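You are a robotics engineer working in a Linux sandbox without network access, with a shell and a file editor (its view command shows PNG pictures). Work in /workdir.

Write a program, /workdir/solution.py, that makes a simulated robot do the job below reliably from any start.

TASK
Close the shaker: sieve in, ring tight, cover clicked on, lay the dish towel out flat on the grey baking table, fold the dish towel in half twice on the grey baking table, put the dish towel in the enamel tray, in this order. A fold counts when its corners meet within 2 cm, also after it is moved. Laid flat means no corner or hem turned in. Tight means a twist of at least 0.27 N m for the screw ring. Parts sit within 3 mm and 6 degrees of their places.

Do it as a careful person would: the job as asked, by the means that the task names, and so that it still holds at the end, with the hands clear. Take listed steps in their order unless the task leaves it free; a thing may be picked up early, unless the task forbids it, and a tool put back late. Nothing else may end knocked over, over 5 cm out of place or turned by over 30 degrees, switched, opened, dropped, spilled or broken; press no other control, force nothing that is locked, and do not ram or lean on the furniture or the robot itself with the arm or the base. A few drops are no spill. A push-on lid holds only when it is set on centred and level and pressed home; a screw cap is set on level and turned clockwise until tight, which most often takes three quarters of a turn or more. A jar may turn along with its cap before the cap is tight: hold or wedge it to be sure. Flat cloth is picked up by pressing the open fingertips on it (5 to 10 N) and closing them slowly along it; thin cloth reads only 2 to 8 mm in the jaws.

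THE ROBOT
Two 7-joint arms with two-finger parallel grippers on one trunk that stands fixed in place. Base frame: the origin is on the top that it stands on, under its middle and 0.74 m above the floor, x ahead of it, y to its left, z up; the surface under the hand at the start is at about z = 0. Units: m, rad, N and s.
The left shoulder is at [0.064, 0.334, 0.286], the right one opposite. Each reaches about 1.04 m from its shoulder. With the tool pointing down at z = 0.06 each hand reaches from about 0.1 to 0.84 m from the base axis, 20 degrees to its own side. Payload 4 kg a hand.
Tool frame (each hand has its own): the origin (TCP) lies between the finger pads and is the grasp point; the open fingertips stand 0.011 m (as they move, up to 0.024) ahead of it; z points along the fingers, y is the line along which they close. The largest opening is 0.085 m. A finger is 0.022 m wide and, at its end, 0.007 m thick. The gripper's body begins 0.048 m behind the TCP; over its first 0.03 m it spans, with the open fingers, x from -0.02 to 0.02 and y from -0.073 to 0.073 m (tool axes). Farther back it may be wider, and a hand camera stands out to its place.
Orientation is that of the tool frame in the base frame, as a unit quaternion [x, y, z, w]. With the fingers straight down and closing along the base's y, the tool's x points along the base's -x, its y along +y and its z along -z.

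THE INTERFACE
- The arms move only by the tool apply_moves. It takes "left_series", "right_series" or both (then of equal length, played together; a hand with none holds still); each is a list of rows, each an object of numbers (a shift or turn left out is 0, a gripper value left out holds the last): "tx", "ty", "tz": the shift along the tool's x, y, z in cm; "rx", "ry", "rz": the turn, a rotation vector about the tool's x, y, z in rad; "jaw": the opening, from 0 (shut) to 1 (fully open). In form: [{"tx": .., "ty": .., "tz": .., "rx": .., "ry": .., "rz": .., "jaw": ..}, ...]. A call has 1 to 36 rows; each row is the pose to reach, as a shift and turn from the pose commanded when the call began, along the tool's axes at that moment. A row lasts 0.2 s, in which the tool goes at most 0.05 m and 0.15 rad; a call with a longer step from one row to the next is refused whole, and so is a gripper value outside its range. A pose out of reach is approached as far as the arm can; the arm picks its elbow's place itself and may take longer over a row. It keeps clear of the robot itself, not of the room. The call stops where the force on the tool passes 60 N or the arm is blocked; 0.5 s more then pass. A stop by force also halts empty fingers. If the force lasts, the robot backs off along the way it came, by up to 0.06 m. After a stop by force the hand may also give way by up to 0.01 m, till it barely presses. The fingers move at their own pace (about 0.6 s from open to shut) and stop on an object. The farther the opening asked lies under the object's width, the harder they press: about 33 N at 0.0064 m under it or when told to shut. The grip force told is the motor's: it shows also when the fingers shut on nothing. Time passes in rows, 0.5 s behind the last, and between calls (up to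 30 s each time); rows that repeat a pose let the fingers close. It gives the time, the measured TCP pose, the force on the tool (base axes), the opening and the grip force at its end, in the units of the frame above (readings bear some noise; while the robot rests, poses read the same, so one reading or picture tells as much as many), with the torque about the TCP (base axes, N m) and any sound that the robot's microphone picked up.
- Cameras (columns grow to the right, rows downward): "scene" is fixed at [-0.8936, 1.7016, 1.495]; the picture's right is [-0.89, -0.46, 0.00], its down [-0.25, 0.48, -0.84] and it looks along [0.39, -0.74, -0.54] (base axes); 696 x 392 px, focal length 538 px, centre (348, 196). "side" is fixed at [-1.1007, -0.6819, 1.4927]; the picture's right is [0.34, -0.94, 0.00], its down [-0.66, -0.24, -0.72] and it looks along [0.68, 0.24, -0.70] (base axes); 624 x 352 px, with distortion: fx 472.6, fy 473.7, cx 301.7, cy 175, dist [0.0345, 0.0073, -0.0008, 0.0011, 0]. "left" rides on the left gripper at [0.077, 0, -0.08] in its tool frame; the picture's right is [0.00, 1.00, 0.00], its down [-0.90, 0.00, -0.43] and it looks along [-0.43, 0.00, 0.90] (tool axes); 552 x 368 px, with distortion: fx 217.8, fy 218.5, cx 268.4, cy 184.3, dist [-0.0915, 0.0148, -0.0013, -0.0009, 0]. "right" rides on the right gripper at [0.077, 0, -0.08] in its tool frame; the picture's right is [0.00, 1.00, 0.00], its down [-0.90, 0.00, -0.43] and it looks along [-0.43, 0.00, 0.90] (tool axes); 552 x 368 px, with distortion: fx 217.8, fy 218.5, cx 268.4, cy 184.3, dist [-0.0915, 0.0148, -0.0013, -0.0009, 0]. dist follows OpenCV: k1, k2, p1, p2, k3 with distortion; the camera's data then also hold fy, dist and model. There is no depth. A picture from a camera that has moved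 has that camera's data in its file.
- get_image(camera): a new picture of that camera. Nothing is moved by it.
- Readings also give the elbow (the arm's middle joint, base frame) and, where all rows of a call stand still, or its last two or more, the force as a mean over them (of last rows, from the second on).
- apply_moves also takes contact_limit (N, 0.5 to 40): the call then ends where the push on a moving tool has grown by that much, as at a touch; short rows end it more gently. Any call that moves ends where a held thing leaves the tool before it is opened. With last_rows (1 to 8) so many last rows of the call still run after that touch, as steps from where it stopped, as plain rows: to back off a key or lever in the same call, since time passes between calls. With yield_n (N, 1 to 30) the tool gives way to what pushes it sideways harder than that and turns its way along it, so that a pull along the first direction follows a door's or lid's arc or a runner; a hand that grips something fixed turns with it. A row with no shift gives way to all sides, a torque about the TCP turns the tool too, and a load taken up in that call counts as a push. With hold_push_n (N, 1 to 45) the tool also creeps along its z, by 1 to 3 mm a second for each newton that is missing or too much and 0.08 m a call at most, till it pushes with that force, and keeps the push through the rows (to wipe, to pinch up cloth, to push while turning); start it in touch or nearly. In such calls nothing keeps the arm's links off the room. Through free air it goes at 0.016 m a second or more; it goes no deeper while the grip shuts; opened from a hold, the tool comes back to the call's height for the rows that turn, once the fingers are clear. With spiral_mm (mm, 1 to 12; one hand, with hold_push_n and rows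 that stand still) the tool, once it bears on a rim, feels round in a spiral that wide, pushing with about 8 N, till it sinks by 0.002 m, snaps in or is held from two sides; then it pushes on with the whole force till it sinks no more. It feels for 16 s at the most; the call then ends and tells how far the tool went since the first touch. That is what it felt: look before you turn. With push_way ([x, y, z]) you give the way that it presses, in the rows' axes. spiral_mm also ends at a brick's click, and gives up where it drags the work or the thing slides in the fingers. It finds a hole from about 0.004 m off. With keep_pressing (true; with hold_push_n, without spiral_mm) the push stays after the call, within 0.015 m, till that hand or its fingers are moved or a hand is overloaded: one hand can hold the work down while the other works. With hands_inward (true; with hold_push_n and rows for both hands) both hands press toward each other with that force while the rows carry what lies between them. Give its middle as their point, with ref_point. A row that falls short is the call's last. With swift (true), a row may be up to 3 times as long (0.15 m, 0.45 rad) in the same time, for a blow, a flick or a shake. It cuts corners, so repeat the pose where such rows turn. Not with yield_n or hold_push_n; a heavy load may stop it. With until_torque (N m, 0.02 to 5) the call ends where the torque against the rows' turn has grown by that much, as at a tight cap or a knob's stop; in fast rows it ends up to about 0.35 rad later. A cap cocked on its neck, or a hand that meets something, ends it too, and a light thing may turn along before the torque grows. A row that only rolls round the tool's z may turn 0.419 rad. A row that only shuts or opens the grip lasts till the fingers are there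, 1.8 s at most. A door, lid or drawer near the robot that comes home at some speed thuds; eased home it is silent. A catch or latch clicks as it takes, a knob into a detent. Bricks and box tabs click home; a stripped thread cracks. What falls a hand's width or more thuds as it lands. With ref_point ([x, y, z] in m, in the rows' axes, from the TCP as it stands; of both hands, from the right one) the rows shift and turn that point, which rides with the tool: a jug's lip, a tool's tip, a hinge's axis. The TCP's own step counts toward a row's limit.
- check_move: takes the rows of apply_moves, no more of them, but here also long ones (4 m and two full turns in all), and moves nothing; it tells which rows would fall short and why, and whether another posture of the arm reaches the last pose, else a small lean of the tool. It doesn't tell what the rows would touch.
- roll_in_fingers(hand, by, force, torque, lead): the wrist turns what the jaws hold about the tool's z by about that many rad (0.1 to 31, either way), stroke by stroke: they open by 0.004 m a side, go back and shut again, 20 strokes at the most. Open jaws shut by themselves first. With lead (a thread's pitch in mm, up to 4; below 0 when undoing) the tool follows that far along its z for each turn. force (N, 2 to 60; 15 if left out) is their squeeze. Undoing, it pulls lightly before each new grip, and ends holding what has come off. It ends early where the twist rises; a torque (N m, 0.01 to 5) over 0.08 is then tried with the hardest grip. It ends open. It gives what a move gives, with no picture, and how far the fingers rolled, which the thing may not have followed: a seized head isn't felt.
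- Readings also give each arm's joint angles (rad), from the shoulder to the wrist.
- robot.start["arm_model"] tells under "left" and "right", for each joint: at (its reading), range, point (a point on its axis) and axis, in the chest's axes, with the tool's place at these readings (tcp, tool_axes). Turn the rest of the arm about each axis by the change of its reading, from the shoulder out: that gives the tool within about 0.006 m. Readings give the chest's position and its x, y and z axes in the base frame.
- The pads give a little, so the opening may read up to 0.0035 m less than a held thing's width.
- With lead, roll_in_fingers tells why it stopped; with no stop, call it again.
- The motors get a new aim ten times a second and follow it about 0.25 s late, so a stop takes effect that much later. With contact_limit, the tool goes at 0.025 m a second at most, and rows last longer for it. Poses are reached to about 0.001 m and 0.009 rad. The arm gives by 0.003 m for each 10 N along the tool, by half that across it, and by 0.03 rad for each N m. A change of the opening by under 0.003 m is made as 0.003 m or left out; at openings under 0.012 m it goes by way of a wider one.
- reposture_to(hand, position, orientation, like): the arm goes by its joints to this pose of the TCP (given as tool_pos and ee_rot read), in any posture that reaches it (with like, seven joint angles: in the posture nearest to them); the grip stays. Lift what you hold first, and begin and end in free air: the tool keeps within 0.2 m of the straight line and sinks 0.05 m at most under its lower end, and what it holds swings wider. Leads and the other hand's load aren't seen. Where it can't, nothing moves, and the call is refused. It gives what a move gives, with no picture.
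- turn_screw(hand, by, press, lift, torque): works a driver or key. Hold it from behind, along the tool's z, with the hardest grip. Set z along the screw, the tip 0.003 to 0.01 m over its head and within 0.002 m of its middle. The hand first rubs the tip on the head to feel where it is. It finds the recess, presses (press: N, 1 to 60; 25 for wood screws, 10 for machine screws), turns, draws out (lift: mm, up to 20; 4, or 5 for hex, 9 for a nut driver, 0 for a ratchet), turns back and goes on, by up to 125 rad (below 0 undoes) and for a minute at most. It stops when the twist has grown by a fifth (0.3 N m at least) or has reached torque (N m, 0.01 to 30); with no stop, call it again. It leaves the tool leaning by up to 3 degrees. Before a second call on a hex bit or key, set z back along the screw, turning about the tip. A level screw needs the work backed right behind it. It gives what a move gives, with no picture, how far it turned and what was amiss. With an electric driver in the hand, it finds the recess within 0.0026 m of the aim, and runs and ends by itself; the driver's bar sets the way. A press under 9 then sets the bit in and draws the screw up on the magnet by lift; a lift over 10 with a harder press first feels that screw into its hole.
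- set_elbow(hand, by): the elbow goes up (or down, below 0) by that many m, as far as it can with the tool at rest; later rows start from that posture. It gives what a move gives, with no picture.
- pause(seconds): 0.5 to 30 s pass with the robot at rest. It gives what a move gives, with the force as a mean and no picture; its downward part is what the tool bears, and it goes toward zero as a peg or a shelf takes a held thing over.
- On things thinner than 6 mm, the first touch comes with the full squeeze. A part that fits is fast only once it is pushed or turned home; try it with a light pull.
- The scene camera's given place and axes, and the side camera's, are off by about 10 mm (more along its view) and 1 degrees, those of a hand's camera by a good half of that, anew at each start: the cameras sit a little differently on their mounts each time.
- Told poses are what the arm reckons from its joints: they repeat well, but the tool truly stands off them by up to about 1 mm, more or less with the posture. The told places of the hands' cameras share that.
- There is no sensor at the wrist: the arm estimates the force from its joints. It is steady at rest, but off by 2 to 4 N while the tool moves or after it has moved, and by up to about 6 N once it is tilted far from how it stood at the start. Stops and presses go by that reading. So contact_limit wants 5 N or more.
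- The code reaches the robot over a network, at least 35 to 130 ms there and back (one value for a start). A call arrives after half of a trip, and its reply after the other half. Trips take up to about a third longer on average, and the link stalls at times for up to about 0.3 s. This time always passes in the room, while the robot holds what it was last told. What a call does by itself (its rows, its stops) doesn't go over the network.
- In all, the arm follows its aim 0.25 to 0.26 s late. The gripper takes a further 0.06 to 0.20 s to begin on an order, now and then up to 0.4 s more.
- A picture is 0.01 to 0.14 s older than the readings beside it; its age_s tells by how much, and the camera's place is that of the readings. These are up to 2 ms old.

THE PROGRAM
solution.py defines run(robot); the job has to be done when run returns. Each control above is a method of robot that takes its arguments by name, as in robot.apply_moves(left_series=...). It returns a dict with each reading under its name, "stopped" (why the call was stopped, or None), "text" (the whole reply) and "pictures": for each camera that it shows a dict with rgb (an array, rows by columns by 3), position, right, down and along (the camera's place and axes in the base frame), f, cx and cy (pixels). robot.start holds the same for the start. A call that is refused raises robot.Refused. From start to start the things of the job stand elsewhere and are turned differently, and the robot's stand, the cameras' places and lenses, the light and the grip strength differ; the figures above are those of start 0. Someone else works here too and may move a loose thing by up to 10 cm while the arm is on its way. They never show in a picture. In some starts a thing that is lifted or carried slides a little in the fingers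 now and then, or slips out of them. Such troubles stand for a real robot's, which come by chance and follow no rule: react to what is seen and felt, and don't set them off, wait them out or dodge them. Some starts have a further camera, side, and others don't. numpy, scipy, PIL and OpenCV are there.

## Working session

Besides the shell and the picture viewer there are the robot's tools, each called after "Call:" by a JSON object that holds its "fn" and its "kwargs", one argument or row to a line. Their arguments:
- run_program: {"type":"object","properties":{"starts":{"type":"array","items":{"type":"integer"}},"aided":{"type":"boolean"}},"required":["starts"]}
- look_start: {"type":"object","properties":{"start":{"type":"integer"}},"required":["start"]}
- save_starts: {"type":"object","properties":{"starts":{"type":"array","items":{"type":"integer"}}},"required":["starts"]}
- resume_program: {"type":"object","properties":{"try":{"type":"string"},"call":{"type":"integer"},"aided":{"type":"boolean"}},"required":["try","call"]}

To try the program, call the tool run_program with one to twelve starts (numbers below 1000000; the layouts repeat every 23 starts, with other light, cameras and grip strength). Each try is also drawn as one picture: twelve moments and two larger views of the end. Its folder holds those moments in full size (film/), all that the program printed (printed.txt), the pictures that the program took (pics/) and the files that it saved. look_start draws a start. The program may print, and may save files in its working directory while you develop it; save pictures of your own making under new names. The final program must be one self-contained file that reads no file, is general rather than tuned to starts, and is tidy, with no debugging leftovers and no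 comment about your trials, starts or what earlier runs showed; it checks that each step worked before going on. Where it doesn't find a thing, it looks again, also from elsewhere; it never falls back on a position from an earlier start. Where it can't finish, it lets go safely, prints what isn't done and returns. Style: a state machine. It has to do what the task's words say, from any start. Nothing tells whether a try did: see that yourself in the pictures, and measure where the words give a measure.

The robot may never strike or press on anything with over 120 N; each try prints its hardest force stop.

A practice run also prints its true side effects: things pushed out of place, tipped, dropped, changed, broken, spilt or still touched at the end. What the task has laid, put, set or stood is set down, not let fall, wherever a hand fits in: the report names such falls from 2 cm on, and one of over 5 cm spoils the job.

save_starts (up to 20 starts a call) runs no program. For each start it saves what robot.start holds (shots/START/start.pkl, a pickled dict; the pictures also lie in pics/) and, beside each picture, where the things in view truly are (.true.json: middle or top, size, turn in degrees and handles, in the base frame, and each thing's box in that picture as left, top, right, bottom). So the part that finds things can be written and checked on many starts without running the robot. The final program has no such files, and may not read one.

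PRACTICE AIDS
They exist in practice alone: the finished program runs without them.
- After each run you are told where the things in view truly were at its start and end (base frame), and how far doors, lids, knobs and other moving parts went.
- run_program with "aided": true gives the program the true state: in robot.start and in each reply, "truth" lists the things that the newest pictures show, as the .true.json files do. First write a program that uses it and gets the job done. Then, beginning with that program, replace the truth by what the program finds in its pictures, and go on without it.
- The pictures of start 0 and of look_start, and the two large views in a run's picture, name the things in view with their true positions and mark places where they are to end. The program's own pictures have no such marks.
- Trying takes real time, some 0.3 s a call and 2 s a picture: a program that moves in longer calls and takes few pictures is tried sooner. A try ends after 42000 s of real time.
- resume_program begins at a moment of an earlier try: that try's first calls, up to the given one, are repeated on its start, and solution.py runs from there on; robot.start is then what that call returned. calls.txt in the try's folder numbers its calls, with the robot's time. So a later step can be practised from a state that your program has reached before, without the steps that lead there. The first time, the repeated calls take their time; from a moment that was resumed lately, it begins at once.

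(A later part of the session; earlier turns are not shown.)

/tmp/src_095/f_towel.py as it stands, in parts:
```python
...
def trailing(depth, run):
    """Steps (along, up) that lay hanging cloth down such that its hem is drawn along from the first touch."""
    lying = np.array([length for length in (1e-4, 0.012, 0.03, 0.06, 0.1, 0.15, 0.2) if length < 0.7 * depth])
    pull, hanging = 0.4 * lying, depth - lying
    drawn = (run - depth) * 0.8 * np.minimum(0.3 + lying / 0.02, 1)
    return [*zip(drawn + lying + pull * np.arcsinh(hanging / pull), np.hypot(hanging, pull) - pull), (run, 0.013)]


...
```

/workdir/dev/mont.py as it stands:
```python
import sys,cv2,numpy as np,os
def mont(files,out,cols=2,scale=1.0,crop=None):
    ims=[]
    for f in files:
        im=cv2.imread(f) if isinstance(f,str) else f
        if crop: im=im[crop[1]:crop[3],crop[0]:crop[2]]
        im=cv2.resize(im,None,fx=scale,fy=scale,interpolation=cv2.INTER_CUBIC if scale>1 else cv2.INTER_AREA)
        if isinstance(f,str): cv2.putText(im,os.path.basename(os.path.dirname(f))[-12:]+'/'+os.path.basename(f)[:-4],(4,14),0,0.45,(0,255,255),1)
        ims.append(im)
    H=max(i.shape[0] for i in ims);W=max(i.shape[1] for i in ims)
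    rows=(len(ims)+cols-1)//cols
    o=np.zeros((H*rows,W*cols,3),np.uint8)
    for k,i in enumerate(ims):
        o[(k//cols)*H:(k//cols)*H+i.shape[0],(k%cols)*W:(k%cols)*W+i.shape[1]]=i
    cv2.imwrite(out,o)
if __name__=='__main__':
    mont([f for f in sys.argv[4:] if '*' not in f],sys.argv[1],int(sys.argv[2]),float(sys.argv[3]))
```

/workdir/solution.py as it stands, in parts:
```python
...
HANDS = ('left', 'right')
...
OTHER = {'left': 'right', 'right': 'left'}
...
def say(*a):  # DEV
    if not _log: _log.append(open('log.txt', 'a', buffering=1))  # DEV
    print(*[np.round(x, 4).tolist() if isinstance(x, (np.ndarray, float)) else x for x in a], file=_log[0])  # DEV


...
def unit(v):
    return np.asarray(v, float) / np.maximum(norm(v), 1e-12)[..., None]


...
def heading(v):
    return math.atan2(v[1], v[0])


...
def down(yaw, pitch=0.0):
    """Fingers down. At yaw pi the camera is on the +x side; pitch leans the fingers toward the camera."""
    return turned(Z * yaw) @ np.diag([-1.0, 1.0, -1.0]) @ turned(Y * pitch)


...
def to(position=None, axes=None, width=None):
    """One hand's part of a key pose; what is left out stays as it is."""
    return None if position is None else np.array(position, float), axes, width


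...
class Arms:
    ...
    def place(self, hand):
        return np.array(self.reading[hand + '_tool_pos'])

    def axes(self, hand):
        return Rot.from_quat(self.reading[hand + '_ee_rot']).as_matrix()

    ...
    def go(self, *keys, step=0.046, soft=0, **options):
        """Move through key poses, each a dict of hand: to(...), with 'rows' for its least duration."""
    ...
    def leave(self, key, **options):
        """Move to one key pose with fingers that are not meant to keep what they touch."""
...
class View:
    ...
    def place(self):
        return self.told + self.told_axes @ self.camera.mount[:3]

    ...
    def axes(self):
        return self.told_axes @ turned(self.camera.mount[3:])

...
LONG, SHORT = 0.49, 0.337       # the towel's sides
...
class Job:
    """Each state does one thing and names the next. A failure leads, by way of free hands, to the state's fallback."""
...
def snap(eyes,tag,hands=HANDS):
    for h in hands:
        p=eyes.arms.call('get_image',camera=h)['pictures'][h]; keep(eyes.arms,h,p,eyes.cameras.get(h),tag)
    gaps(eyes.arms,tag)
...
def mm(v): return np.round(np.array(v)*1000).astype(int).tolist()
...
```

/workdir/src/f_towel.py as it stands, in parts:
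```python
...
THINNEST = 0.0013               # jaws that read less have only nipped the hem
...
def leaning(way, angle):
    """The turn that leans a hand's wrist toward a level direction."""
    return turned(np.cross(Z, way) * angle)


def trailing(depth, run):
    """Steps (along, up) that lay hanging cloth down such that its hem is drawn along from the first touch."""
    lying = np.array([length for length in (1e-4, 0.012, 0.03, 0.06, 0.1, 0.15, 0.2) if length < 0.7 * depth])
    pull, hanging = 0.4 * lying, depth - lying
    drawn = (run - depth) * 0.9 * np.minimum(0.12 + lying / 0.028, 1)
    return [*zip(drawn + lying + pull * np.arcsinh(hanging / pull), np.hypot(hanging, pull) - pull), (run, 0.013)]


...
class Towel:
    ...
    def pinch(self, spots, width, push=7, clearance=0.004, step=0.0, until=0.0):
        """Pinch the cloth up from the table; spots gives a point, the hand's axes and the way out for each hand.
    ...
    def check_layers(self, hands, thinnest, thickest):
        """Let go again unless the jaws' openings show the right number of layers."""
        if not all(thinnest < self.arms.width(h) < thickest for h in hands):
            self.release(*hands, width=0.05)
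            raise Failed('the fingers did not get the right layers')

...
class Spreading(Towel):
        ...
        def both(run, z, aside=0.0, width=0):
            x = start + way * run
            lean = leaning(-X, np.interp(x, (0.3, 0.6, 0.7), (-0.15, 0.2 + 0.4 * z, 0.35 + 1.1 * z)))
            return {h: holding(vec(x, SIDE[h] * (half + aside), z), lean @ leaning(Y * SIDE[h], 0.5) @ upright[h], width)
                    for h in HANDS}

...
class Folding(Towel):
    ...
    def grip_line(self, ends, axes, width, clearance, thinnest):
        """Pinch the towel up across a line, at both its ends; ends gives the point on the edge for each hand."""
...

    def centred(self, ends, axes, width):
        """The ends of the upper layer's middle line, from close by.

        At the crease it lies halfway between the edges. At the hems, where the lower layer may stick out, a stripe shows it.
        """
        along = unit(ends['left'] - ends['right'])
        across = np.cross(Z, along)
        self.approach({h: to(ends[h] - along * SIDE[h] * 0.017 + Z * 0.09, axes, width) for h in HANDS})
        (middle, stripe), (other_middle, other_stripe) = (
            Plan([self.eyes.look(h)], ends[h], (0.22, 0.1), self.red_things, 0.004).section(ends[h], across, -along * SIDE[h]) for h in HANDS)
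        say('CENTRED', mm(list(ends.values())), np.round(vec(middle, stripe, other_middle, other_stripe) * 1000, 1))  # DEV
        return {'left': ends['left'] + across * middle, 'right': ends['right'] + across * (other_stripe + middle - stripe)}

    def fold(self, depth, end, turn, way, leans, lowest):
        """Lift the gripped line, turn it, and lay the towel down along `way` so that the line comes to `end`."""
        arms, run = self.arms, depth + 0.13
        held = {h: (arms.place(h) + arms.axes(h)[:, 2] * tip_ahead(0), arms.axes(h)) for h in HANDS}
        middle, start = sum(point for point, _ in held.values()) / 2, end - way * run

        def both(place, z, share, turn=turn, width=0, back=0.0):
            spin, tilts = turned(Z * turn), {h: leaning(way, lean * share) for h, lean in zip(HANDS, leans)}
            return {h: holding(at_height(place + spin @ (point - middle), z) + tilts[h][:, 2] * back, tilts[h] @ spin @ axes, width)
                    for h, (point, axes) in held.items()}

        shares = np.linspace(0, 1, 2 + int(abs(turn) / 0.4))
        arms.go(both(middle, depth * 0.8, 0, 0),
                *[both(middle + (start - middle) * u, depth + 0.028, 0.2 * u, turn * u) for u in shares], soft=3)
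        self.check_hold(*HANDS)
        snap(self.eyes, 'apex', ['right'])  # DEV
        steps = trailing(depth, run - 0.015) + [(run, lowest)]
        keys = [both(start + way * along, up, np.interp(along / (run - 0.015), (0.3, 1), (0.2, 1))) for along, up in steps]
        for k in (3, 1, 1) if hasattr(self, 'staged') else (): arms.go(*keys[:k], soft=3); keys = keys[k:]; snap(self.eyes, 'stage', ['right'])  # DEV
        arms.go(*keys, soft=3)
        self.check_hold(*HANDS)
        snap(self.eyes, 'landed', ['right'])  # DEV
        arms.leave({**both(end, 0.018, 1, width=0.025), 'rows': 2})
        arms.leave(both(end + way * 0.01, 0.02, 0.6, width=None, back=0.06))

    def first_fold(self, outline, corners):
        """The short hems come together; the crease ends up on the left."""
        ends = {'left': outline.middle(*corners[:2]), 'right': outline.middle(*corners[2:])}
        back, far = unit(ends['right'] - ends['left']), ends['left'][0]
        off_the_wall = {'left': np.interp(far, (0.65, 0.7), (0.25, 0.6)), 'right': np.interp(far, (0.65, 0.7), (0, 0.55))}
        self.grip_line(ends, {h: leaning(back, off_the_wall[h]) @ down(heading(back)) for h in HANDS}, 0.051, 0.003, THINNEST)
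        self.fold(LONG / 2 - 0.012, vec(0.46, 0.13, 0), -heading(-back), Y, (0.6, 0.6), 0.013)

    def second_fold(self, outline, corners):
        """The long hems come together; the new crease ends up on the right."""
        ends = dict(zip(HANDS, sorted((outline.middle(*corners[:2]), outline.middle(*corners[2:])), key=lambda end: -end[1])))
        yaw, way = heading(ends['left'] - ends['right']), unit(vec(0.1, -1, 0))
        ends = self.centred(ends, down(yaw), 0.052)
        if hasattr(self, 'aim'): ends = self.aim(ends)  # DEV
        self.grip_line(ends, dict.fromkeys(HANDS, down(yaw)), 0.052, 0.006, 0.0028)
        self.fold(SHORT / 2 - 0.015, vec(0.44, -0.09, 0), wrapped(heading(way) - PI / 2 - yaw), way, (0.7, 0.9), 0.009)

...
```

```bash
cd /workdir/runs; for r in 098 099; do echo == $r; grep -E "^(GAPS|FAILED)" $r*/log.txt | cut -c1-170 | tail -n 9; done;  python3 ../dev/mont.py /workdir/v/m.png 3 1 098_start4/p*r{closed,apex,stage,landed}.png 099_start4/p*r{closed,apex,stage,landed}.png
```

```text
== 098
GAPS survey (624 -102 5) (622 -100 1) (278 -97 1) (285 -98 3) 01:4 32:7 03:339 12:344 02:346 13:337 0.52
GAPS shut (612 -100 4) (609 -99 1) (295 -98 1) (301 -99 3) 01:4 32:6 03:311 12:314 02:317 13:308 0.46
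GAPS closed (608 -101 5) (606 -100 1) (296 -98 1) (302 -99 3) 01:4 32:6 03:306 12:310 02:312 13:304 0.46
GAPS apex (523 223 25) (523 205 19) (528 204 19) (525 181 30) 01:18 32:25 03:42 12:5 02:20 13:26 0.06
GAPS stage (535 127 6) (533 129 1) (536 125 1) (540 103 1) 01:5 32:22 03:25 12:5 02:5 13:26 0.17
GAPS stage (535 120 6) (533 123 1) (536 119 1) (540 97 1) 01:6 32:22 03:24 12:5 02:5 13:26 0.22
GAPS stage (532 113 6) (531 118 1) (534 114 1) (539 93 1) 01:7 32:21 03:21 12:4 02:5 13:26 0.26
GAPS landed (535 80 6) (533 86 1) (536 83 1) (541 63 1) 01:8 32:20 03:18 12:4 02:5 13:24 0.26
GAPS survey (535 80 6) (533 85 1) (536 83 1) (541 63 1) 01:7 32:20 03:18 12:3 02:5 13:23 0.27
== 099
GAPS survey (624 -102 5) (622 -100 1) (278 -97 1) (285 -98 3) 01:4 32:7 03:339 12:344 02:346 13:337 0.52
GAPS shut (610 -102 5) (607 -100 1) (293 -97 1) (300 -98 3) 01:5 32:7 03:310 12:314 02:317 13:307 0.46
GAPS closed (606 -102 5) (604 -101 1) (294 -98 1) (300 -98 3) 01:4 32:6 03:306 12:310 02:312 13:304 0.46
GAPS apex (534 229 26) (535 204 21) (540 203 21) (535 182 30) 01:25 32:23 03:47 12:5 02:27 13:23 0.06
GAPS stage (544 127 6) (544 127 1) (546 122 1) (549 104 1) 01:5 32:18 03:24 12:5 02:7 13:23 0.16
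GAPS stage (544 123 6) (544 123 1) (546 118 1) (549 101 1) 01:5 32:17 03:23 12:5 02:7 13:22 0.22
GAPS stage (542 114 7) (542 117 1) (544 113 1) (548 97 1) 01:6 32:16 03:19 12:4 02:6 13:20 0.26
GAPS landed (546 81 7) (546 85 2) (548 83 1) (551 69 1) 01:6 32:14 03:14 12:3 02:6 13:16 0.26
GAPS survey (546 82 7) (546 85 2) (548 83 1) (551 69 1) 01:5 32:14 03:15 12:3 02:6 13:16 0.27
```

View /workdir/v/m.png

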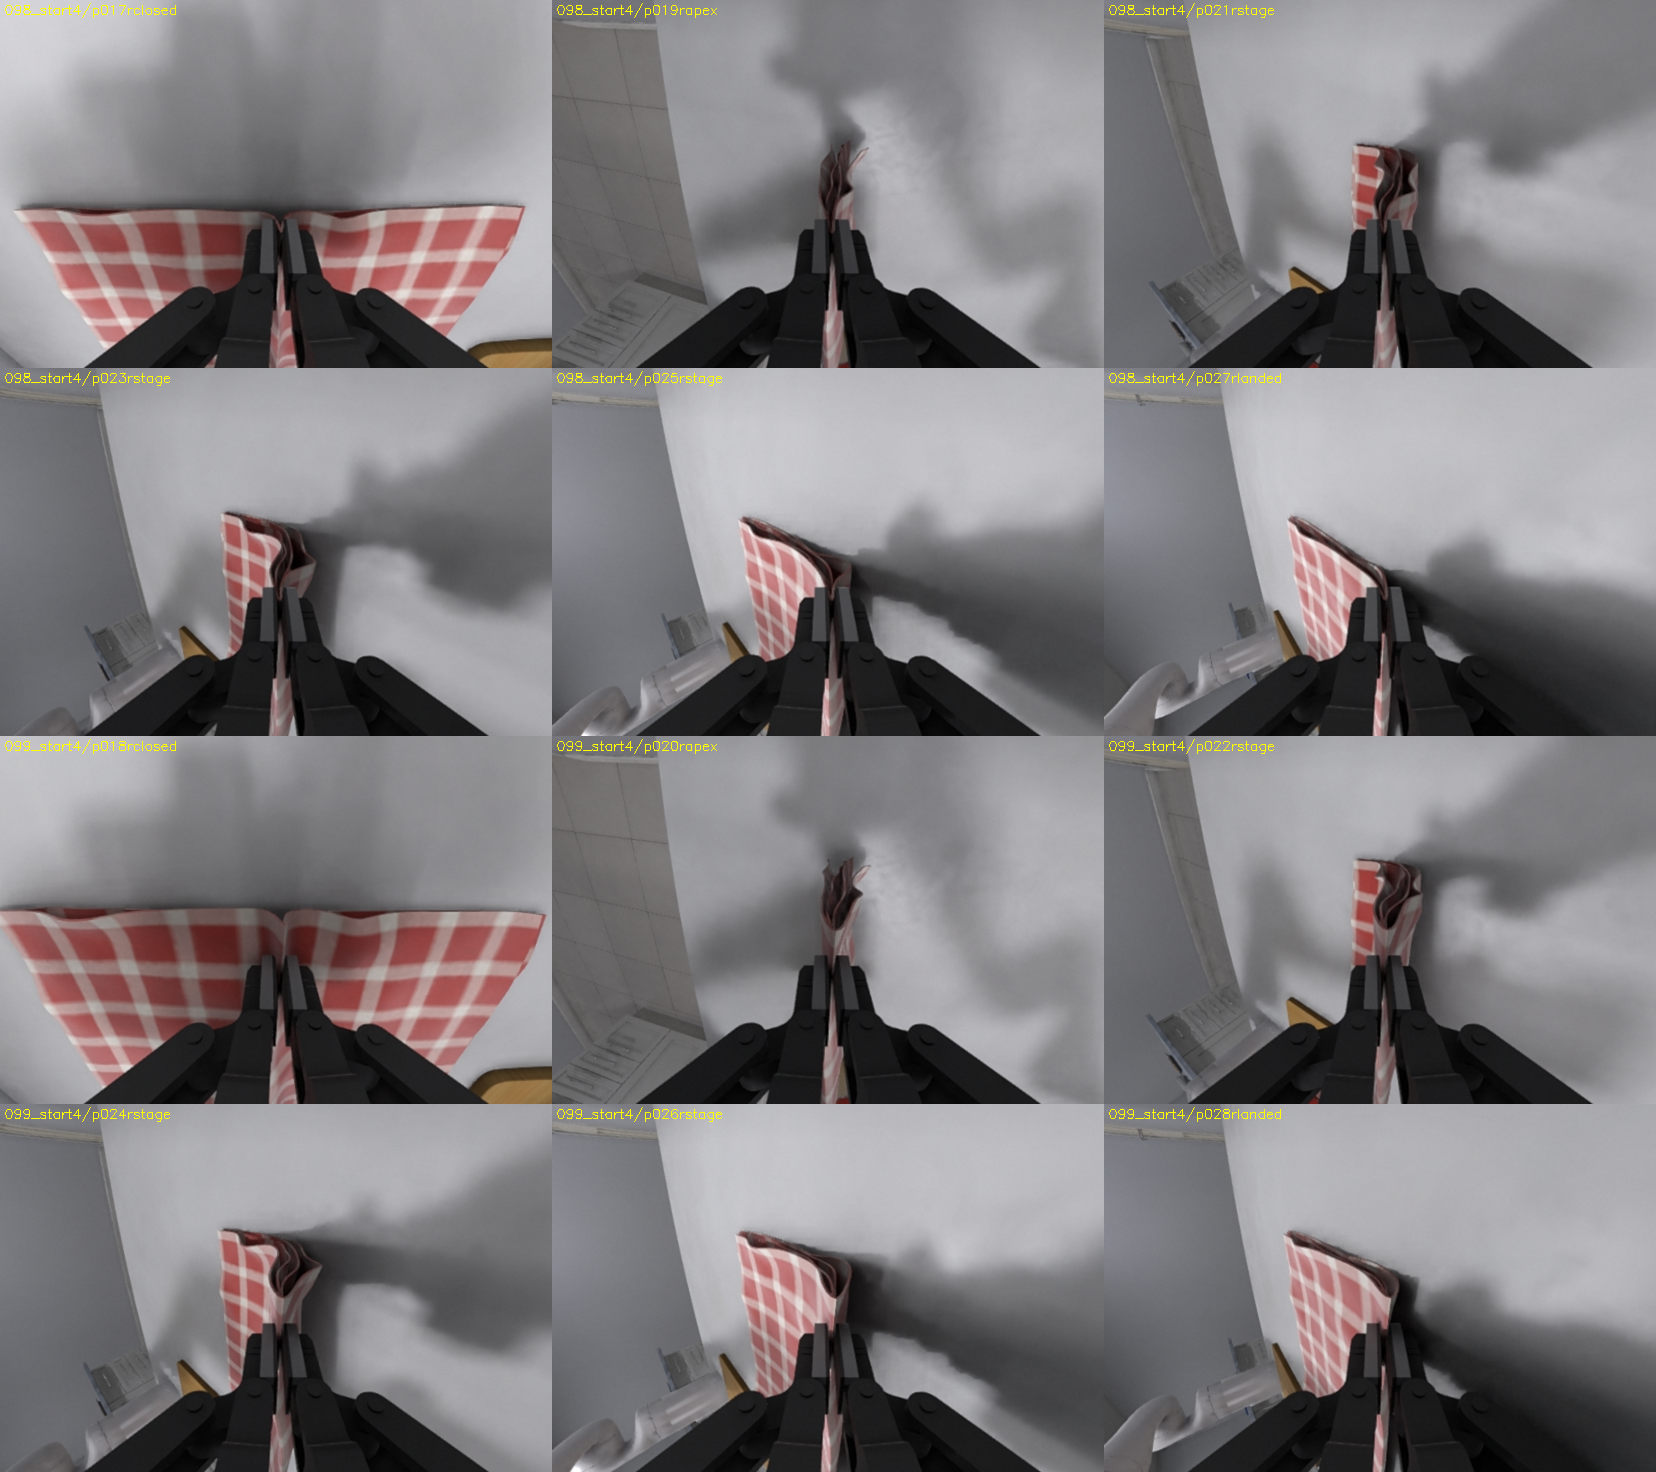

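```bash
cd /workdir; grep -n -A9 "def grip_line" runs/088_start4/solution.py; grep -n -A8 "def first_fold" runs/088_start4/solution.py | head -12;  grep -n -A22 "def pinch(self" runs/088_start4/solution.py; grep -n -A22 "def fold(" runs/088_start4/solution.py
```

```text
1643:    def grip_line(self, ends, axes, width, clearance, thinnest):
1644-        """Pinch the towel up across a line, at both its ends; ends gives the point on the edge for each hand."""
1645-        outs = {h: unit(ends[h] - ends[OTHER[h]]) for h in HANDS}
1646-        say('LINE', mm(ends['left']), mm(ends['right']))  # DEV
1647-        self.pinch({h: (ends[h] - outs[h] * 0.017, axes[h], outs[h]) for h in HANDS}, width, 10, clearance)
1648-        self.arms.leave({**{h: to(self.arms.place(h) + Z * 0.009, width=0) for h in HANDS}, 'rows': 4})
1649-        self.check_layers(HANDS, thinnest, 0.008)
1650-
1651-    def fold(self, depth, end, turn, way, leans, lowest):
1652-        """Lift the gripped line, turn it, and lay the towel down along `way` so that the line comes to `end`."""
1674:    def first_fold(self, outline, corners):
1675-        """The short hems come together; the crease ends up on the left."""
1676-        ends = {'left': outline.middle(*corners[:2]), 'right': outline.middle(*corners[2:])}
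1677-        back, far = unit(ends['right'] - ends['left']), ends['left'][0]
1678-        off_the_wall = {'left': np.interp(far, (0.65, 0.7), (0.25, 0.6)), 'right': np.interp(far, (0.65, 0.7), (0, 0.55))}
1679-        self.grip_line(ends, {h: leaning(back, off_the_wall[h]) @ down(heading(back)) for h in HANDS}, 0.046, 0.003, THINNEST)
1680-        self.fold(LONG / 2 - 0.012, vec(0.46, 0.13, 0), -heading(-back), Y, (0.6, 0.6), 0.013)
1681-
1682-    def second_fold(self, outline, corners):
--
1893:    def first_fold(self):
1894-        self.pulls = 0
1411:    def pinch(self, spots, width, push=7, clearance=0.004, step=0.0, anchored=False):
1412-        """Pinch the cloth up from the table; spots gives a point, the hand's axes and the way out for each hand.
1413-
1414-        Where the outer finger stands beside the cloth, the hand tilts so that it is lower by `step`.
1415-        If anchored, the hand moves in as it shuts, so that the inner finger stays where it is.
1416-        """
1417-        arms, widths = self.arms, [width] * 3 + list(np.arange(width - 0.01, 0.012, -0.01)) + [0]
1418-
1419-        def tilted(hand, opening):
1420-            _, axes, out = spots[hand]
1421-            return leaning(out, math.asin(step / (max(opening, 0.016) + 0.004))) @ axes
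1422-
1423-        def pose(hand, opening):
1424-            shift = (tilted(hand, width) - tilted(hand, opening))[:, 2] * 0.02 - spots[hand][2] * anchored * (width - opening) / 2
1425-            return goals[hand] + shift, tilted(hand, opening), opening
1426-
1427-        goals = {h: touching(spots[h][0], tilted(h, width), width, clearance, spots[h][2]) for h in spots}
1428-        self.approach({h: to(goals[h] + Z * 0.06, tilted(h, width), width) for h in spots})
1429-        arms.leave({h: to(goals[h]) for h in spots})
1430-        rows = {h + '_series': arms.series(h, [pose(h, w) for w in widths]) for h in spots}
1431-        arms.call('apply_moves', **rows, hold_push_n=push)
1432-        snap(self.eyes, 'shut', list(spots))  # DEV
1433-
1651:    def fold(self, depth, end, turn, way, leans, lowest):
1652-        """Lift the gripped line, turn it, and lay the towel down along `way` so that the line comes to `end`."""
1653-        arms, run = self.arms, depth + 0.1
1654-        held = {h: (arms.place(h) + arms.axes(h)[:, 2] * tip_ahead(0), arms.axes(h)) for h in HANDS}
1655-        middle, start = sum(point for point, _ in held.values()) / 2, end - way * run
1656-
1657-        def both(place, z, share, turn=turn, width=0, back=0.0):
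1658-            spin, tilts = turned(Z * turn), {h: leaning(way, lean * share) for h, lean in zip(HANDS, leans)}
1659-            return {h: holding(at_height(place + spin @ (point - middle), z) + tilts[h][:, 2] * back, tilts[h] @ spin @ axes, width)
1660-                    for h, (point, axes) in held.items()}
1661-
1662-        shares = np.linspace(0, 1, 2 + int(abs(turn) / 0.4))
1663-        arms.go(both(middle, depth * 0.8, 0, 0),
1664-                *[both(middle + (start - middle) * u, depth + 0.028, 0.3 * u, turn * u) for u in shares], soft=3)
1665-        self.check_hold(*HANDS)
1666-        snap(self.eyes, 'apex', ['right'])  # DEV
1667-        steps = trailing(depth, run - 0.015) + [(run, lowest)]
1668-        arms.go(*[both(start + way * along, up, np.clip(along / (run - 0.015), 0.3, 1)) for along, up in steps], soft=3)
1669-        self.check_hold(*HANDS)
1670-        snap(self.eyes, 'landed', ['right'])  # DEV
1671-        arms.leave({**both(end, 0.018, 1, width=0.025), 'rows': 2})
1672-        arms.leave(both(end + way * 0.01, 0.02, 0.6, width=None, back=0.06))
1673-
```

```bash
cd /workdir; python3 - <<'E'
p='src/f_towel.py'; s=open(p).read()
s=s.replace("drawn = (run - depth) * 0.9 * np.minimum(0.12 + lying / 0.028, 1)","drawn = (run - depth) * 0.8 * np.minimum(0.3 + lying / 0.02, 1)")
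s=s.replace("""        keys = [both(start + way * along, up, np.interp(along / (run - 0.015), (0.3, 1), (0.2, 1))) for along, up in steps]
        for k in (3, 1, 1) if hasattr(self, 'staged') else (): arms.go(*keys[:k], soft=3); keys = keys[k:]; snap(self.eyes, 'stage', ['right'])  # DEV
        arms.go(*keys, soft=3)
""","""        arms.go(*[both(start + way * along, up, np.interp(along / (run - 0.015), (0.3, 1), (0.2, 1))) for along, up in steps], soft=3)
""")
a=s.index("    def grip_line("); b=s.index("    def centred(")
s=s[:a]+'''    def grip_line(self, ends, insets, axes, width, clearance, until=0.0):
        """Pinch the towel up across a line, near both its ends; the jaws are pressed down `until` that opening."""
        outs = {h: unit(ends[h] - ends[OTHER[h]]) for h in HANDS}
        say('LINE', mm(ends['left']), mm(ends['right']))  # DEV
        self.pinch({h: (ends[h] - outs[h] * inset, axes[h], outs[h]) for h, inset in zip(HANDS, insets)},
                   width, 10, clearance, until=until)
        self.arms.leave({h: to(self.arms.place(h) + Z * 0.008) for h in HANDS})
        self.arms.leave({**{h: to(width=0) for h in HANDS}, 'rows': 4})
        snap(self.eyes, 'closed')  # DEV

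'''+s[b:]
s=s.replace("""        self.grip_line(ends, {h: leaning(back, off_the_wall[h]) @ down(heading(back)) for h in HANDS}, 0.051, 0.003, THINNEST)
        self.fold(LONG / 2 - 0.012, vec""","""        self.grip_line(ends, (0.017, 0.017), {h: leaning(back, off_the_wall[h]) @ down(heading(back)) for h in HANDS}, 0.046, 0.003)
        self.check_layers(HANDS, THINNEST, 0.007)
        self.fold(LONG / 2 - 0.012, 0.1, vec""")
s=s.replace("""        if hasattr(self, 'aim'): ends = self.aim(ends)  # DEV
        self.grip_line(ends, dict.fromkeys(HANDS, down(yaw)), 0.052, 0.006, 0.0028)
        self.fold(SHORT / 2 - 0.015, vec""","""        self.grip_line(ends, (0.017, 0.032), dict.fromkeys(HANDS, down(yaw)), 0.052, 0.006, until=0.022)
        self.check_layers(HANDS, 0.0028, 0.007)
        self.fold(SHORT / 2 - 0.015, 0.13, vec""")
s=s.replace("def fold(self, depth, end, turn,","def fold(self, depth, drag, end, turn,").replace("arms, run = self.arms, depth + 0.13\n","arms, run = self.arms, depth + drag\n")
s=s.replace('''"""Lift the gripped line, turn it, and lay the towel down along `way` so that the line comes to `end`."""''','''"""Lift the gripped line, turn it, and lay the towel down along `way`, dragging it, till the line is at `end`."""''')
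import re
s=re.sub(r"        for k in \(3, 6, 8\) if getattr.*# DEV\n","",s)
open(p,'w').write(s)
E
cat > dev/t.py <<'E'
def run(robot):
    job=Job(robot); job.until=950; job.run()
E
python3 dev/build.py final && python3 -m pyflakes solution.py 2>&1 | head; grep -n getattr solution.py; python3 dev/build.py dev/t.py; cp -r src /tmp/src_100
```

```text
python3.13: No module named pyflakes
156:            reply = getattr(self.robot, control)(**arguments)
```

Call:
{"fn": "run_program", "kwargs": {
  "starts": [100,102,107,109,113,120],
  "aided": true
}}

```text
start 100: the program ran to its end; ended at 667 s after 408 calls; force stops 0; side effects: none; picture: runs/100_start100/film.png
truly, at the start (base frame, m): sieve top middle [0.006, 0.217, 0.018], turned 163.0 degrees; screw ring middle [0.096, 0.196, 0.02], turned 16.0 degrees; dish towel middle [0.173, -0.23, 0.026], its own corners [[0.254, -0.334, 0.001], [0.147, -0.233, 0.001], [0.03, -0.201, 0.027], [0.237, -0.292, 0.055]], 20% lying open; grey baking table top [0.33, -0.23, 0.0], turned 90.0 degrees; towel tray top [0.125, -0.642, 0.004], turned -79.0 degrees; shaker can middle [0.195, 0.125, 0.055], turned -90.0 degrees
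truly, at the end (base frame, m): sieve top middle [0.197, 0.125, 0.1], turned 122.0 degrees; screw ring middle [0.197, 0.124, 0.094], turned 147.0 degrees; dust cover middle [0.197, 0.124, 0.108], turned 163.0 degrees; dish towel middle [0.116, -0.658, 0.009], its own corners [[0.223, -0.558, 0.014], [0.205, -0.546, 0.005], [0.2, -0.548, 0.011], [0.194, -0.565, 0.027]], 26% lying open; grey baking table top [0.33, -0.23, 0.0], turned 90.0 degrees; towel tray top [0.125, -0.642, 0.004], turned -79.0 degrees; enamel tray middle [0.125, -0.642, 0.014], turned -79.0 degrees; shaker can middle [0.197, 0.124, 0.055], turned -102.0 degrees; small drying board middle [0.137, 0.16, 0.006], turned -90.0 degrees
truly, parts that move: pink mailer left inner wall turns from 90 (shut) to 0 (open) degrees: 0 at the start, 0 to 0 on the way, 0 at the end; pink mailer left outer wall turns from 90 (shut) to 0 (open) degrees: 0 at the start, 0 to 0 on the way, 0 at the end; pink mailer left front ear turns from 90 (shut) to 0 (open) degrees: -0 at the start, -0 to -0 on the way, -0 at the end; pink mailer right front ear turns from 90 (shut) to 0 (open) degrees: -0 at the start, -0 to -0 on the way, -0 at the end; pink mailer right outer wall turns from 90 (shut) to 0 (open) degrees: -0 at the start, -0 to -0 on the way, -0 at the end; pink mailer front wall turns from 90 (shut) to 0 (open) degrees: 0 at the start, 0 to 0 on the way, 0 at the end; pink mailer right inner wall turns from 90 (shut) to 0 (open) degrees: 0 at the start, 0 to 0 on the way, 0 at the end; pink mailer right back ear turns from 90 (shut) to 0 (open) degrees: 0 at the start, 0 to 0 on the way, 0 at the end
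Done: sieve in, ring tight, cover clicked on, towel laid flat, first fold, second fold, towel in the tray

start 102: the program ran to its end; ended at 961 s after 547 calls; force stops 0; side effects: dish towel is still touched; picture: runs/100_start102/film.png
truly, at the start (base frame, m): sieve top middle [0.222, 0.224, 0.022], turned 30.0 degrees; screw ring middle [0.019, 0.167, 0.02], turned -67.0 degrees; dust cover middle [0.111, 0.092, 0.019], turned 30.0 degrees; dish towel middle [0.215, -0.18, 0.029], its own corners [[0.274, -0.283, 0.001], [0.179, -0.166, 0.001], [0.077, -0.135, 0.001], [0.304, -0.244, 0.036]], 16% lying open; grey baking table top [0.33, -0.23, 0.0], turned 90.0 degrees; towel tray top [0.129, -0.595, 0.004], turned -89.0 degrees
truly, at the end (base frame, m): sieve top middle [0.194, 0.126, 0.1], turned -103.0 degrees; screw ring middle [0.194, 0.125, 0.094], turned 63.0 degrees; dust cover middle [0.194, 0.125, 0.108], turned -2.0 degrees; dish towel middle [0.462, -0.195, 0.045], its own corners [[0.304, -0.228, 0.001], [0.338, -0.264, 0.009], [0.616, -0.226, 0.001], [0.61, -0.192, 0.007]], 21% lying open; grey baking table top [0.33, -0.23, 0.0], turned 90.0 degrees; towel tray top [0.129, -0.595, 0.004], turned -89.0 degrees; shaker can middle [0.194, 0.125, 0.055], turned -103.0 degrees
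truly, parts that move: pink mailer left inner wall turns from 90 (shut) to 0 (open) degrees: 0 at the start, 0 to 0 on the way, 0 at the end; pink mailer left front ear turns from 90 (shut) to 0 (open) degrees: -0 at the start, -0 to -0 on the way, -0 at the end; pink mailer right outer wall turns from 90 (shut) to 0 (open) degrees: -0 at the start, -0 to -0 on the way, -0 at the end; pink mailer front wall turns from 90 (shut) to 0 (open) degrees: 0 at the start, 0 to 0 on the way, 0 at the end; pink mailer right front ear turns from 90 (shut) to 0 (open) degrees: -0 at the start, -0 to -0 on the way, -0 at the end; pink mailer right inner wall turns from 90 (shut) to 0 (open) degrees: 0 at the start, 0 to 0 on the way, 0 at the end; pink mailer left outer wall turns from 90 (shut) to 0 (open) degrees: 0 at the start, 0 to 0 on the way, 0 at the end
ring: stopped in row 5 (right hand): the arm was blocked (arm near the robot's body); the commanded pose is now the measured one
first fold: a pose was out of reach
letting go: a pose was out of reach
letting go: stopped in row 3 (left hand): the arm was blocked (hand on the other arm); the commanded pose is now the measured one
letting go: a pose was out of reach
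first fold: a pose was out of reach
letting go: a pose was out of reach
letting go: stopped in row 2 (left hand): the arm was blocked (hand on the other arm); the commanded pose is now the measured one
letting go: a pose was out of reach

start 107: the program ran to its end; ended at 747 s after 435 calls; force stops 0; side effects: none; picture: runs/100_start107/film.png
truly, at the start (base frame, m): sieve top middle [0.228, 0.206, 0.022], turned -36.0 degrees; screw ring middle [0.033, 0.193, 0.02], turned 97.0 degrees; dust cover middle [0.122, 0.12, 0.019], turned 79.0 degrees; dish towel middle [0.218, -0.209, 0.027], its own corners [[0.302, -0.312, 0.001], [0.182, -0.199, 0.001], [0.099, -0.188, 0.001], [0.271, -0.249, 0.039]], 16% lying open; grey baking table top [0.33, -0.23, 0.0], turned 90.0 degrees; towel tray top [0.149, -0.6, 0.004], turned -98.0 degrees; enamel tray middle [0.149, -0.6, 0.014], turned -98.0 degrees; shaker can middle [0.195, 0.125, 0.055], turned -90.0 degrees
truly, at the end (base frame, m): sieve top middle [0.192, 0.125, 0.101], turned 176.0 degrees; screw ring middle [0.192, 0.125, 0.094], turned -126.0 degrees; dust cover middle [0.192, 0.125, 0.108], turned 78.0 degrees; dish towel middle [0.161, -0.618, 0.007], its own corners [[0.287, -0.582, 0.03], [0.275, -0.581, 0.009], [0.295, -0.568, 0.006], [0.281, -0.592, 0.007]], 27% lying open; grey baking table top [0.33, -0.23, 0.0], turned 90.0 degrees; towel tray top [0.149, -0.6, 0.004], turned -98.0 degrees; enamel tray middle [0.149, -0.6, 0.014], turned -98.0 degrees; shaker can middle [0.192, 0.125, 0.055], turned -102.0 degrees
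inspect quarter: the corners do not meet
Done: sieve in, ring tight, cover clicked on, towel laid flat, first fold, second fold, towel in the tray

start 109: the program ran to its end; ended at 573 s after 312 calls; force stops 0; side effects: none; picture: runs/100_start109/film.png
truly, at the start (base frame, m): sieve top middle [0.241, 0.22, 0.022], turned 167.0 degrees; screw ring middle [0.113, 0.213, 0.02], turned -166.0 degrees; dust cover middle [0.096, 0.129, 0.019], turned 103.0 degrees; dish towel middle [0.151, -0.221, 0.029], its own corners [[0.255, -0.288, 0.001], [0.116, -0.236, 0.001], [0.011, -0.237, 0.001], [0.252, -0.252, 0.048]], 16% lying open; grey baking table top [0.33, -0.23, 0.0], turned 90.0 degrees; towel tray top [0.176, -0.661, 0.004], turned -65.0 degrees
truly, at the end (base frame, m): sieve top middle [0.195, 0.128, 0.1], turned 4.0 degrees; screw ring middle [0.195, 0.127, 0.094], turned -34.0 degrees; dust cover middle [0.195, 0.128, 0.109], turned 73.0 degrees; dish towel middle [0.174, -0.67, 0.008], its own corners [[0.237, -0.556, 0.016], [0.236, -0.559, 0.008], [0.242, -0.537, 0.009], [0.253, -0.555, 0.005]], 27% lying open; grey baking table top [0.33, -0.23, 0.0], turned 90.0 degrees; towel tray top [0.176, -0.661, 0.004], turned -65.0 degrees; enamel tray middle [0.176, -0.661, 0.014], turned -65.0 degrees; shaker can middle [0.195, 0.127, 0.055], turned -104.0 degrees; small drying board middle [0.135, 0.16, 0.006], turned -90.0 degrees
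truly, parts that move: pink mailer left inner wall turns from 90 (shut) to 0 (open) degrees: 0 at the start, 0 to 0 on the way, 0 at the end; pink mailer left outer wall turns from 90 (shut) to 0 (open) degrees: 0 at the start, 0 to 0 on the way, 0 at the end
sieve: the sieve is not in the jaws
spread: the fingers did not get the right layers
Done: sieve in, ring tight, cover clicked on, towel laid flat, first fold, second fold, towel in the tray

start 113: the program ran to its end; ended at 128 s after 79 calls; force stops 0; side effects: none; picture: runs/100_start113/film.png
truly, at the start (base frame, m): sieve top middle [0.265, 0.21, 0.018], turned 12.0 degrees; screw ring middle [0.094, 0.227, 0.02], turned -133.0 degrees; dust cover middle [0.1, 0.054, 0.016], turned -85.0 degrees; dish towel middle [0.18, -0.188, 0.027], its own corners [[0.28, -0.267, 0.001], [0.147, -0.192, 0.001], [0.008, -0.181, 0.008], [0.271, -0.231, 0.032]], 16% lying open; grey baking table top [0.33, -0.23, 0.0], turned 90.0 degrees; towel tray top [0.182, -0.64, 0.004], turned -63.0 degrees
truly, at the end (base frame, m): sieve top middle [0.265, 0.21, 0.018], turned 12.0 degrees; screw ring middle [0.094, 0.227, 0.02], turned -133.0 degrees; dust cover middle [0.1, 0.054, 0.016], turned -85.0 degrees; dish towel middle [0.18, -0.188, 0.027], its own corners [[0.28, -0.267, 0.001], [0.147, -0.192, 0.001], [0.008, -0.181, 0.008], [0.271, -0.231, 0.032]], 16% lying open; grey baking table top [0.33, -0.23, 0.0], turned 90.0 degrees; towel tray top [0.182, -0.64, 0.004], turned -63.0 degrees; shaker can middle [0.195, 0.125, 0.055], turned -90.0 degrees; small drying board middle [0.135, 0.16, 0.006], turned -90.0 degrees
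sieve: the sieve is not where it lay
sieve: the sieve is not where it lay
sieve: the sieve is not where it lay
sieve: the sieve is not where it lay
Not done: sieve in, ring tight, cover clicked on, towel laid flat, first fold, second fold, towel in the tray

start 120: the program ran to its end; ended at 648 s after 382 calls; force stops 0; side effects: none; picture: runs/100_start120/film.png
truly, at the start (base frame, m): sieve top middle [0.208, 0.229, 0.022], turned 171.0 degrees; screw ring middle [0.08, 0.208, 0.02], turned -90.0 degrees; dust cover middle [0.061, 0.131, 0.019], turned 2.0 degrees; dish towel middle [0.148, -0.19, 0.028], its own corners [[0.232, -0.289, 0.001], [0.115, -0.183, 0.001], [0.006, -0.162, 0.001], [0.242, -0.234, 0.043]], 16% lying open; grey baking table top [0.33, -0.23, 0.0], turned 90.0 degrees; towel tray top [0.142, -0.667, 0.004], turned -102.0 degrees
truly, at the end (base frame, m): sieve top middle [0.193, 0.128, 0.101], turned 159.0 degrees; screw ring middle [0.193, 0.128, 0.094], turned 87.0 degrees; dust cover middle [0.193, 0.128, 0.108], turned -29.0 degrees; dish towel middle [0.161, -0.686, 0.008], its own corners [[0.292, -0.664, 0.018], [0.277, -0.655, 0.008], [0.301, -0.647, 0.013], [0.296, -0.671, 0.022]], 27% lying open; grey baking table top [0.33, -0.23, 0.0], turned 90.0 degrees; towel tray top [0.142, -0.667, 0.004], turned -102.0 degrees; enamel tray middle [0.142, -0.667, 0.014], turned -102.0 degrees; shaker can middle [0.193, 0.128, 0.055], turned -102.0 degrees; small drying board middle [0.135, 0.16, 0.006], turned -90.0 degrees
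truly, parts that move: pink mailer left inner wall turns from 90 (shut) to 0 (open) degrees: 0 at the start, 0 to 0 on the way, 0 at the end; pink mailer front wall turns from 90 (shut) to 0 (open) degrees: 0 at the start, 0 to 0 on the way, 0 at the end; pink mailer right front ear turns from 90 (shut) to 0 (open) degrees: -0 at the start, -0 to -0 on the way, -0 at the end; pink mailer right outer wall turns from 90 (shut) to 0 (open) degrees: -0 at the start, -0 to -0 on the way, -0 at the end; pink mailer right inner wall turns from 90 (shut) to 0 (open) degrees: 0 at the start, 0 to 0 on the way, 0 at the end; pink mailer back wall turns from 90 (shut) to 0 (open) degrees: -0 at the start, -0 to -0 on the way, -0 at the end; pink mailer left front ear turns from 90 (shut) to 0 (open) degrees: -0 at the start, -0 to -0 on the way, -0 at the end; pink mailer left outer wall turns from 90 (shut) to 0 (open) degrees: 0 at the start, 0 to 0 on the way, 0 at the end
ring: the ring is not where it lay
Done: sieve in, ring tight, cover clicked on, towel laid flat, first fold, second fold, towel in the tray
```

```bash
cd /workdir/runs; for r in 10[0-5]_*; do echo == $r; grep -E "^(STATE|FAILED)" $r/log.txt | sed -e 's/STATE //' -e 's/ call [0-9]* t / @/' -e 's/\.[0-9]*$//' | cut -c1-110 | tr '\n' ';'; echo; done
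```

```text
== 100_start100
look round @0;sieve @37;ring @95;cover @193;turn to towel @288;untangle @308;inspect @378;spread @381;inspect @414;inspect corners @420;smooth @420;inspect @479;spread @481;inspect @509;inspect corners @512;smooth @512;inspect @527;inspect corners @530;square up @530;inspect @541;inspect corners @546;square up @546;inspect @557;inspect corners @563;square up @563;inspect @574;inspect corners @579;first fold @579;inspect half @601;second fold @605;find tray @633;inspect quarter @637;put away @642;inspect tray @664;
== 100_start102
look round @0;sieve @36;ring @74;FAILED ring stopped in row 5 (right hand): the arm was blocked (arm near the robot's body); the commanded pose;ring @82;cover @206;turn to towel @260;untangle @279;inspect @364;spread @366;inspect @394;spread @397;inspect @421;untangle @433;inspect @475;spread @477;inspect @510;spread @516;inspect @548;inspect corners @558;smooth @558;inspect @592;inspect corners @594;spread @594;inspect @622;inspect corners @624;smooth @624;inspect @652;inspect corners @655;square up @655;inspect @665;inspect corners @671;square up @671;inspect @681;inspect corners @687;first fold @687;FAILED first fold a pose was out of reach;FAILED letting go a pose was out of reach;FAILED letting go stopped in row 3 (left hand): the arm was blocked (hand on the other arm); the commanded pos;FAILED letting go a pose was out of reach;inspect @710;untangle @714;inspect @783;spread @786;inspect @821;spread @827;inspect @856;inspect corners @867;smooth @867;inspect @912;inspect corners @914;square up @914;inspect @925;inspect corners @930;first fold @930;FAILED first fold a pose was out of reach;FAILED letting go a pose was out of reach;FAILED letting go stopped in row 2 (left hand): the arm was blocked (hand on the other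 arm); the commanded pos;FAILED letting go a pose was out of reach;inspect @961;
== 100_start107
look round @0;sieve @36;ring @75;cover @179;turn to towel @228;untangle @247;inspect @293;spread @295;inspect @324;inspect corners @330;smooth @330;inspect @356;inspect corners @359;square up @359;inspect @369;inspect corners @375;first fold @375;inspect half @401;second fold @405;find tray @436;inspect quarter @440;FAILED inspect quarter the corners do not meet;inspect @446;untangle @447;inspect @543;spread @546;inspect @578;spread @584;inspect @606;inspect corners @609;smooth @609;inspect @663;inspect corners @665;first fold @665;inspect half @687;second fold @691;find tray @720;inspect quarter @724;put away @728;inspect tray @744;
== 100_start109
look round @0;sieve @36;FAILED sieve the sieve is not in the jaws;sieve @58;ring @98;cover @210;turn to towel @264;untangle @284;inspect @360;spread @363;FAILED spread the fingers did not get the right layers;inspect @381;spread @389;inspect @422;spread @431;inspect @457;inspect corners @461;smooth @461;inspect @488;inspect corners @490;first fold @490;inspect half @511;second fold @516;find tray @547;inspect quarter @550;put away @555;inspect tray @570;
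== 100_start113
look round @0;sieve @36;FAILED sieve the sieve is not where it lay;sieve @56;FAILED sieve the sieve is not where it lay;sieve @82;FAILED sieve the sieve is not where it lay;sieve @105;FAILED sieve the sieve is not where it lay;sieve @127;
== 100_start120
look round @0;sieve @35;ring @70;FAILED ring the ring is not where it lay;ring @76;cover @190;turn to towel @239;untangle @257;inspect @357;spread @360;inspect @386;inspect corners @391;smooth @391;inspect @419;inspect corners @422;square up @422;inspect @433;inspect corners @438;square up @438;inspect @448;spread @453;inspect @475;inspect corners @478;smooth @478;inspect @492;inspect corners @498;square up @498;inspect @508;inspect corners @513;square up @513;inspect @525;inspect corners @531;square up @531;inspect @542;inspect corners @547;square up @547;inspect @557;inspect corners @563;first fold @563;inspect half @585;second fold @588;find tray @621;inspect quarter @625;put away @629;inspect tray @645;
```

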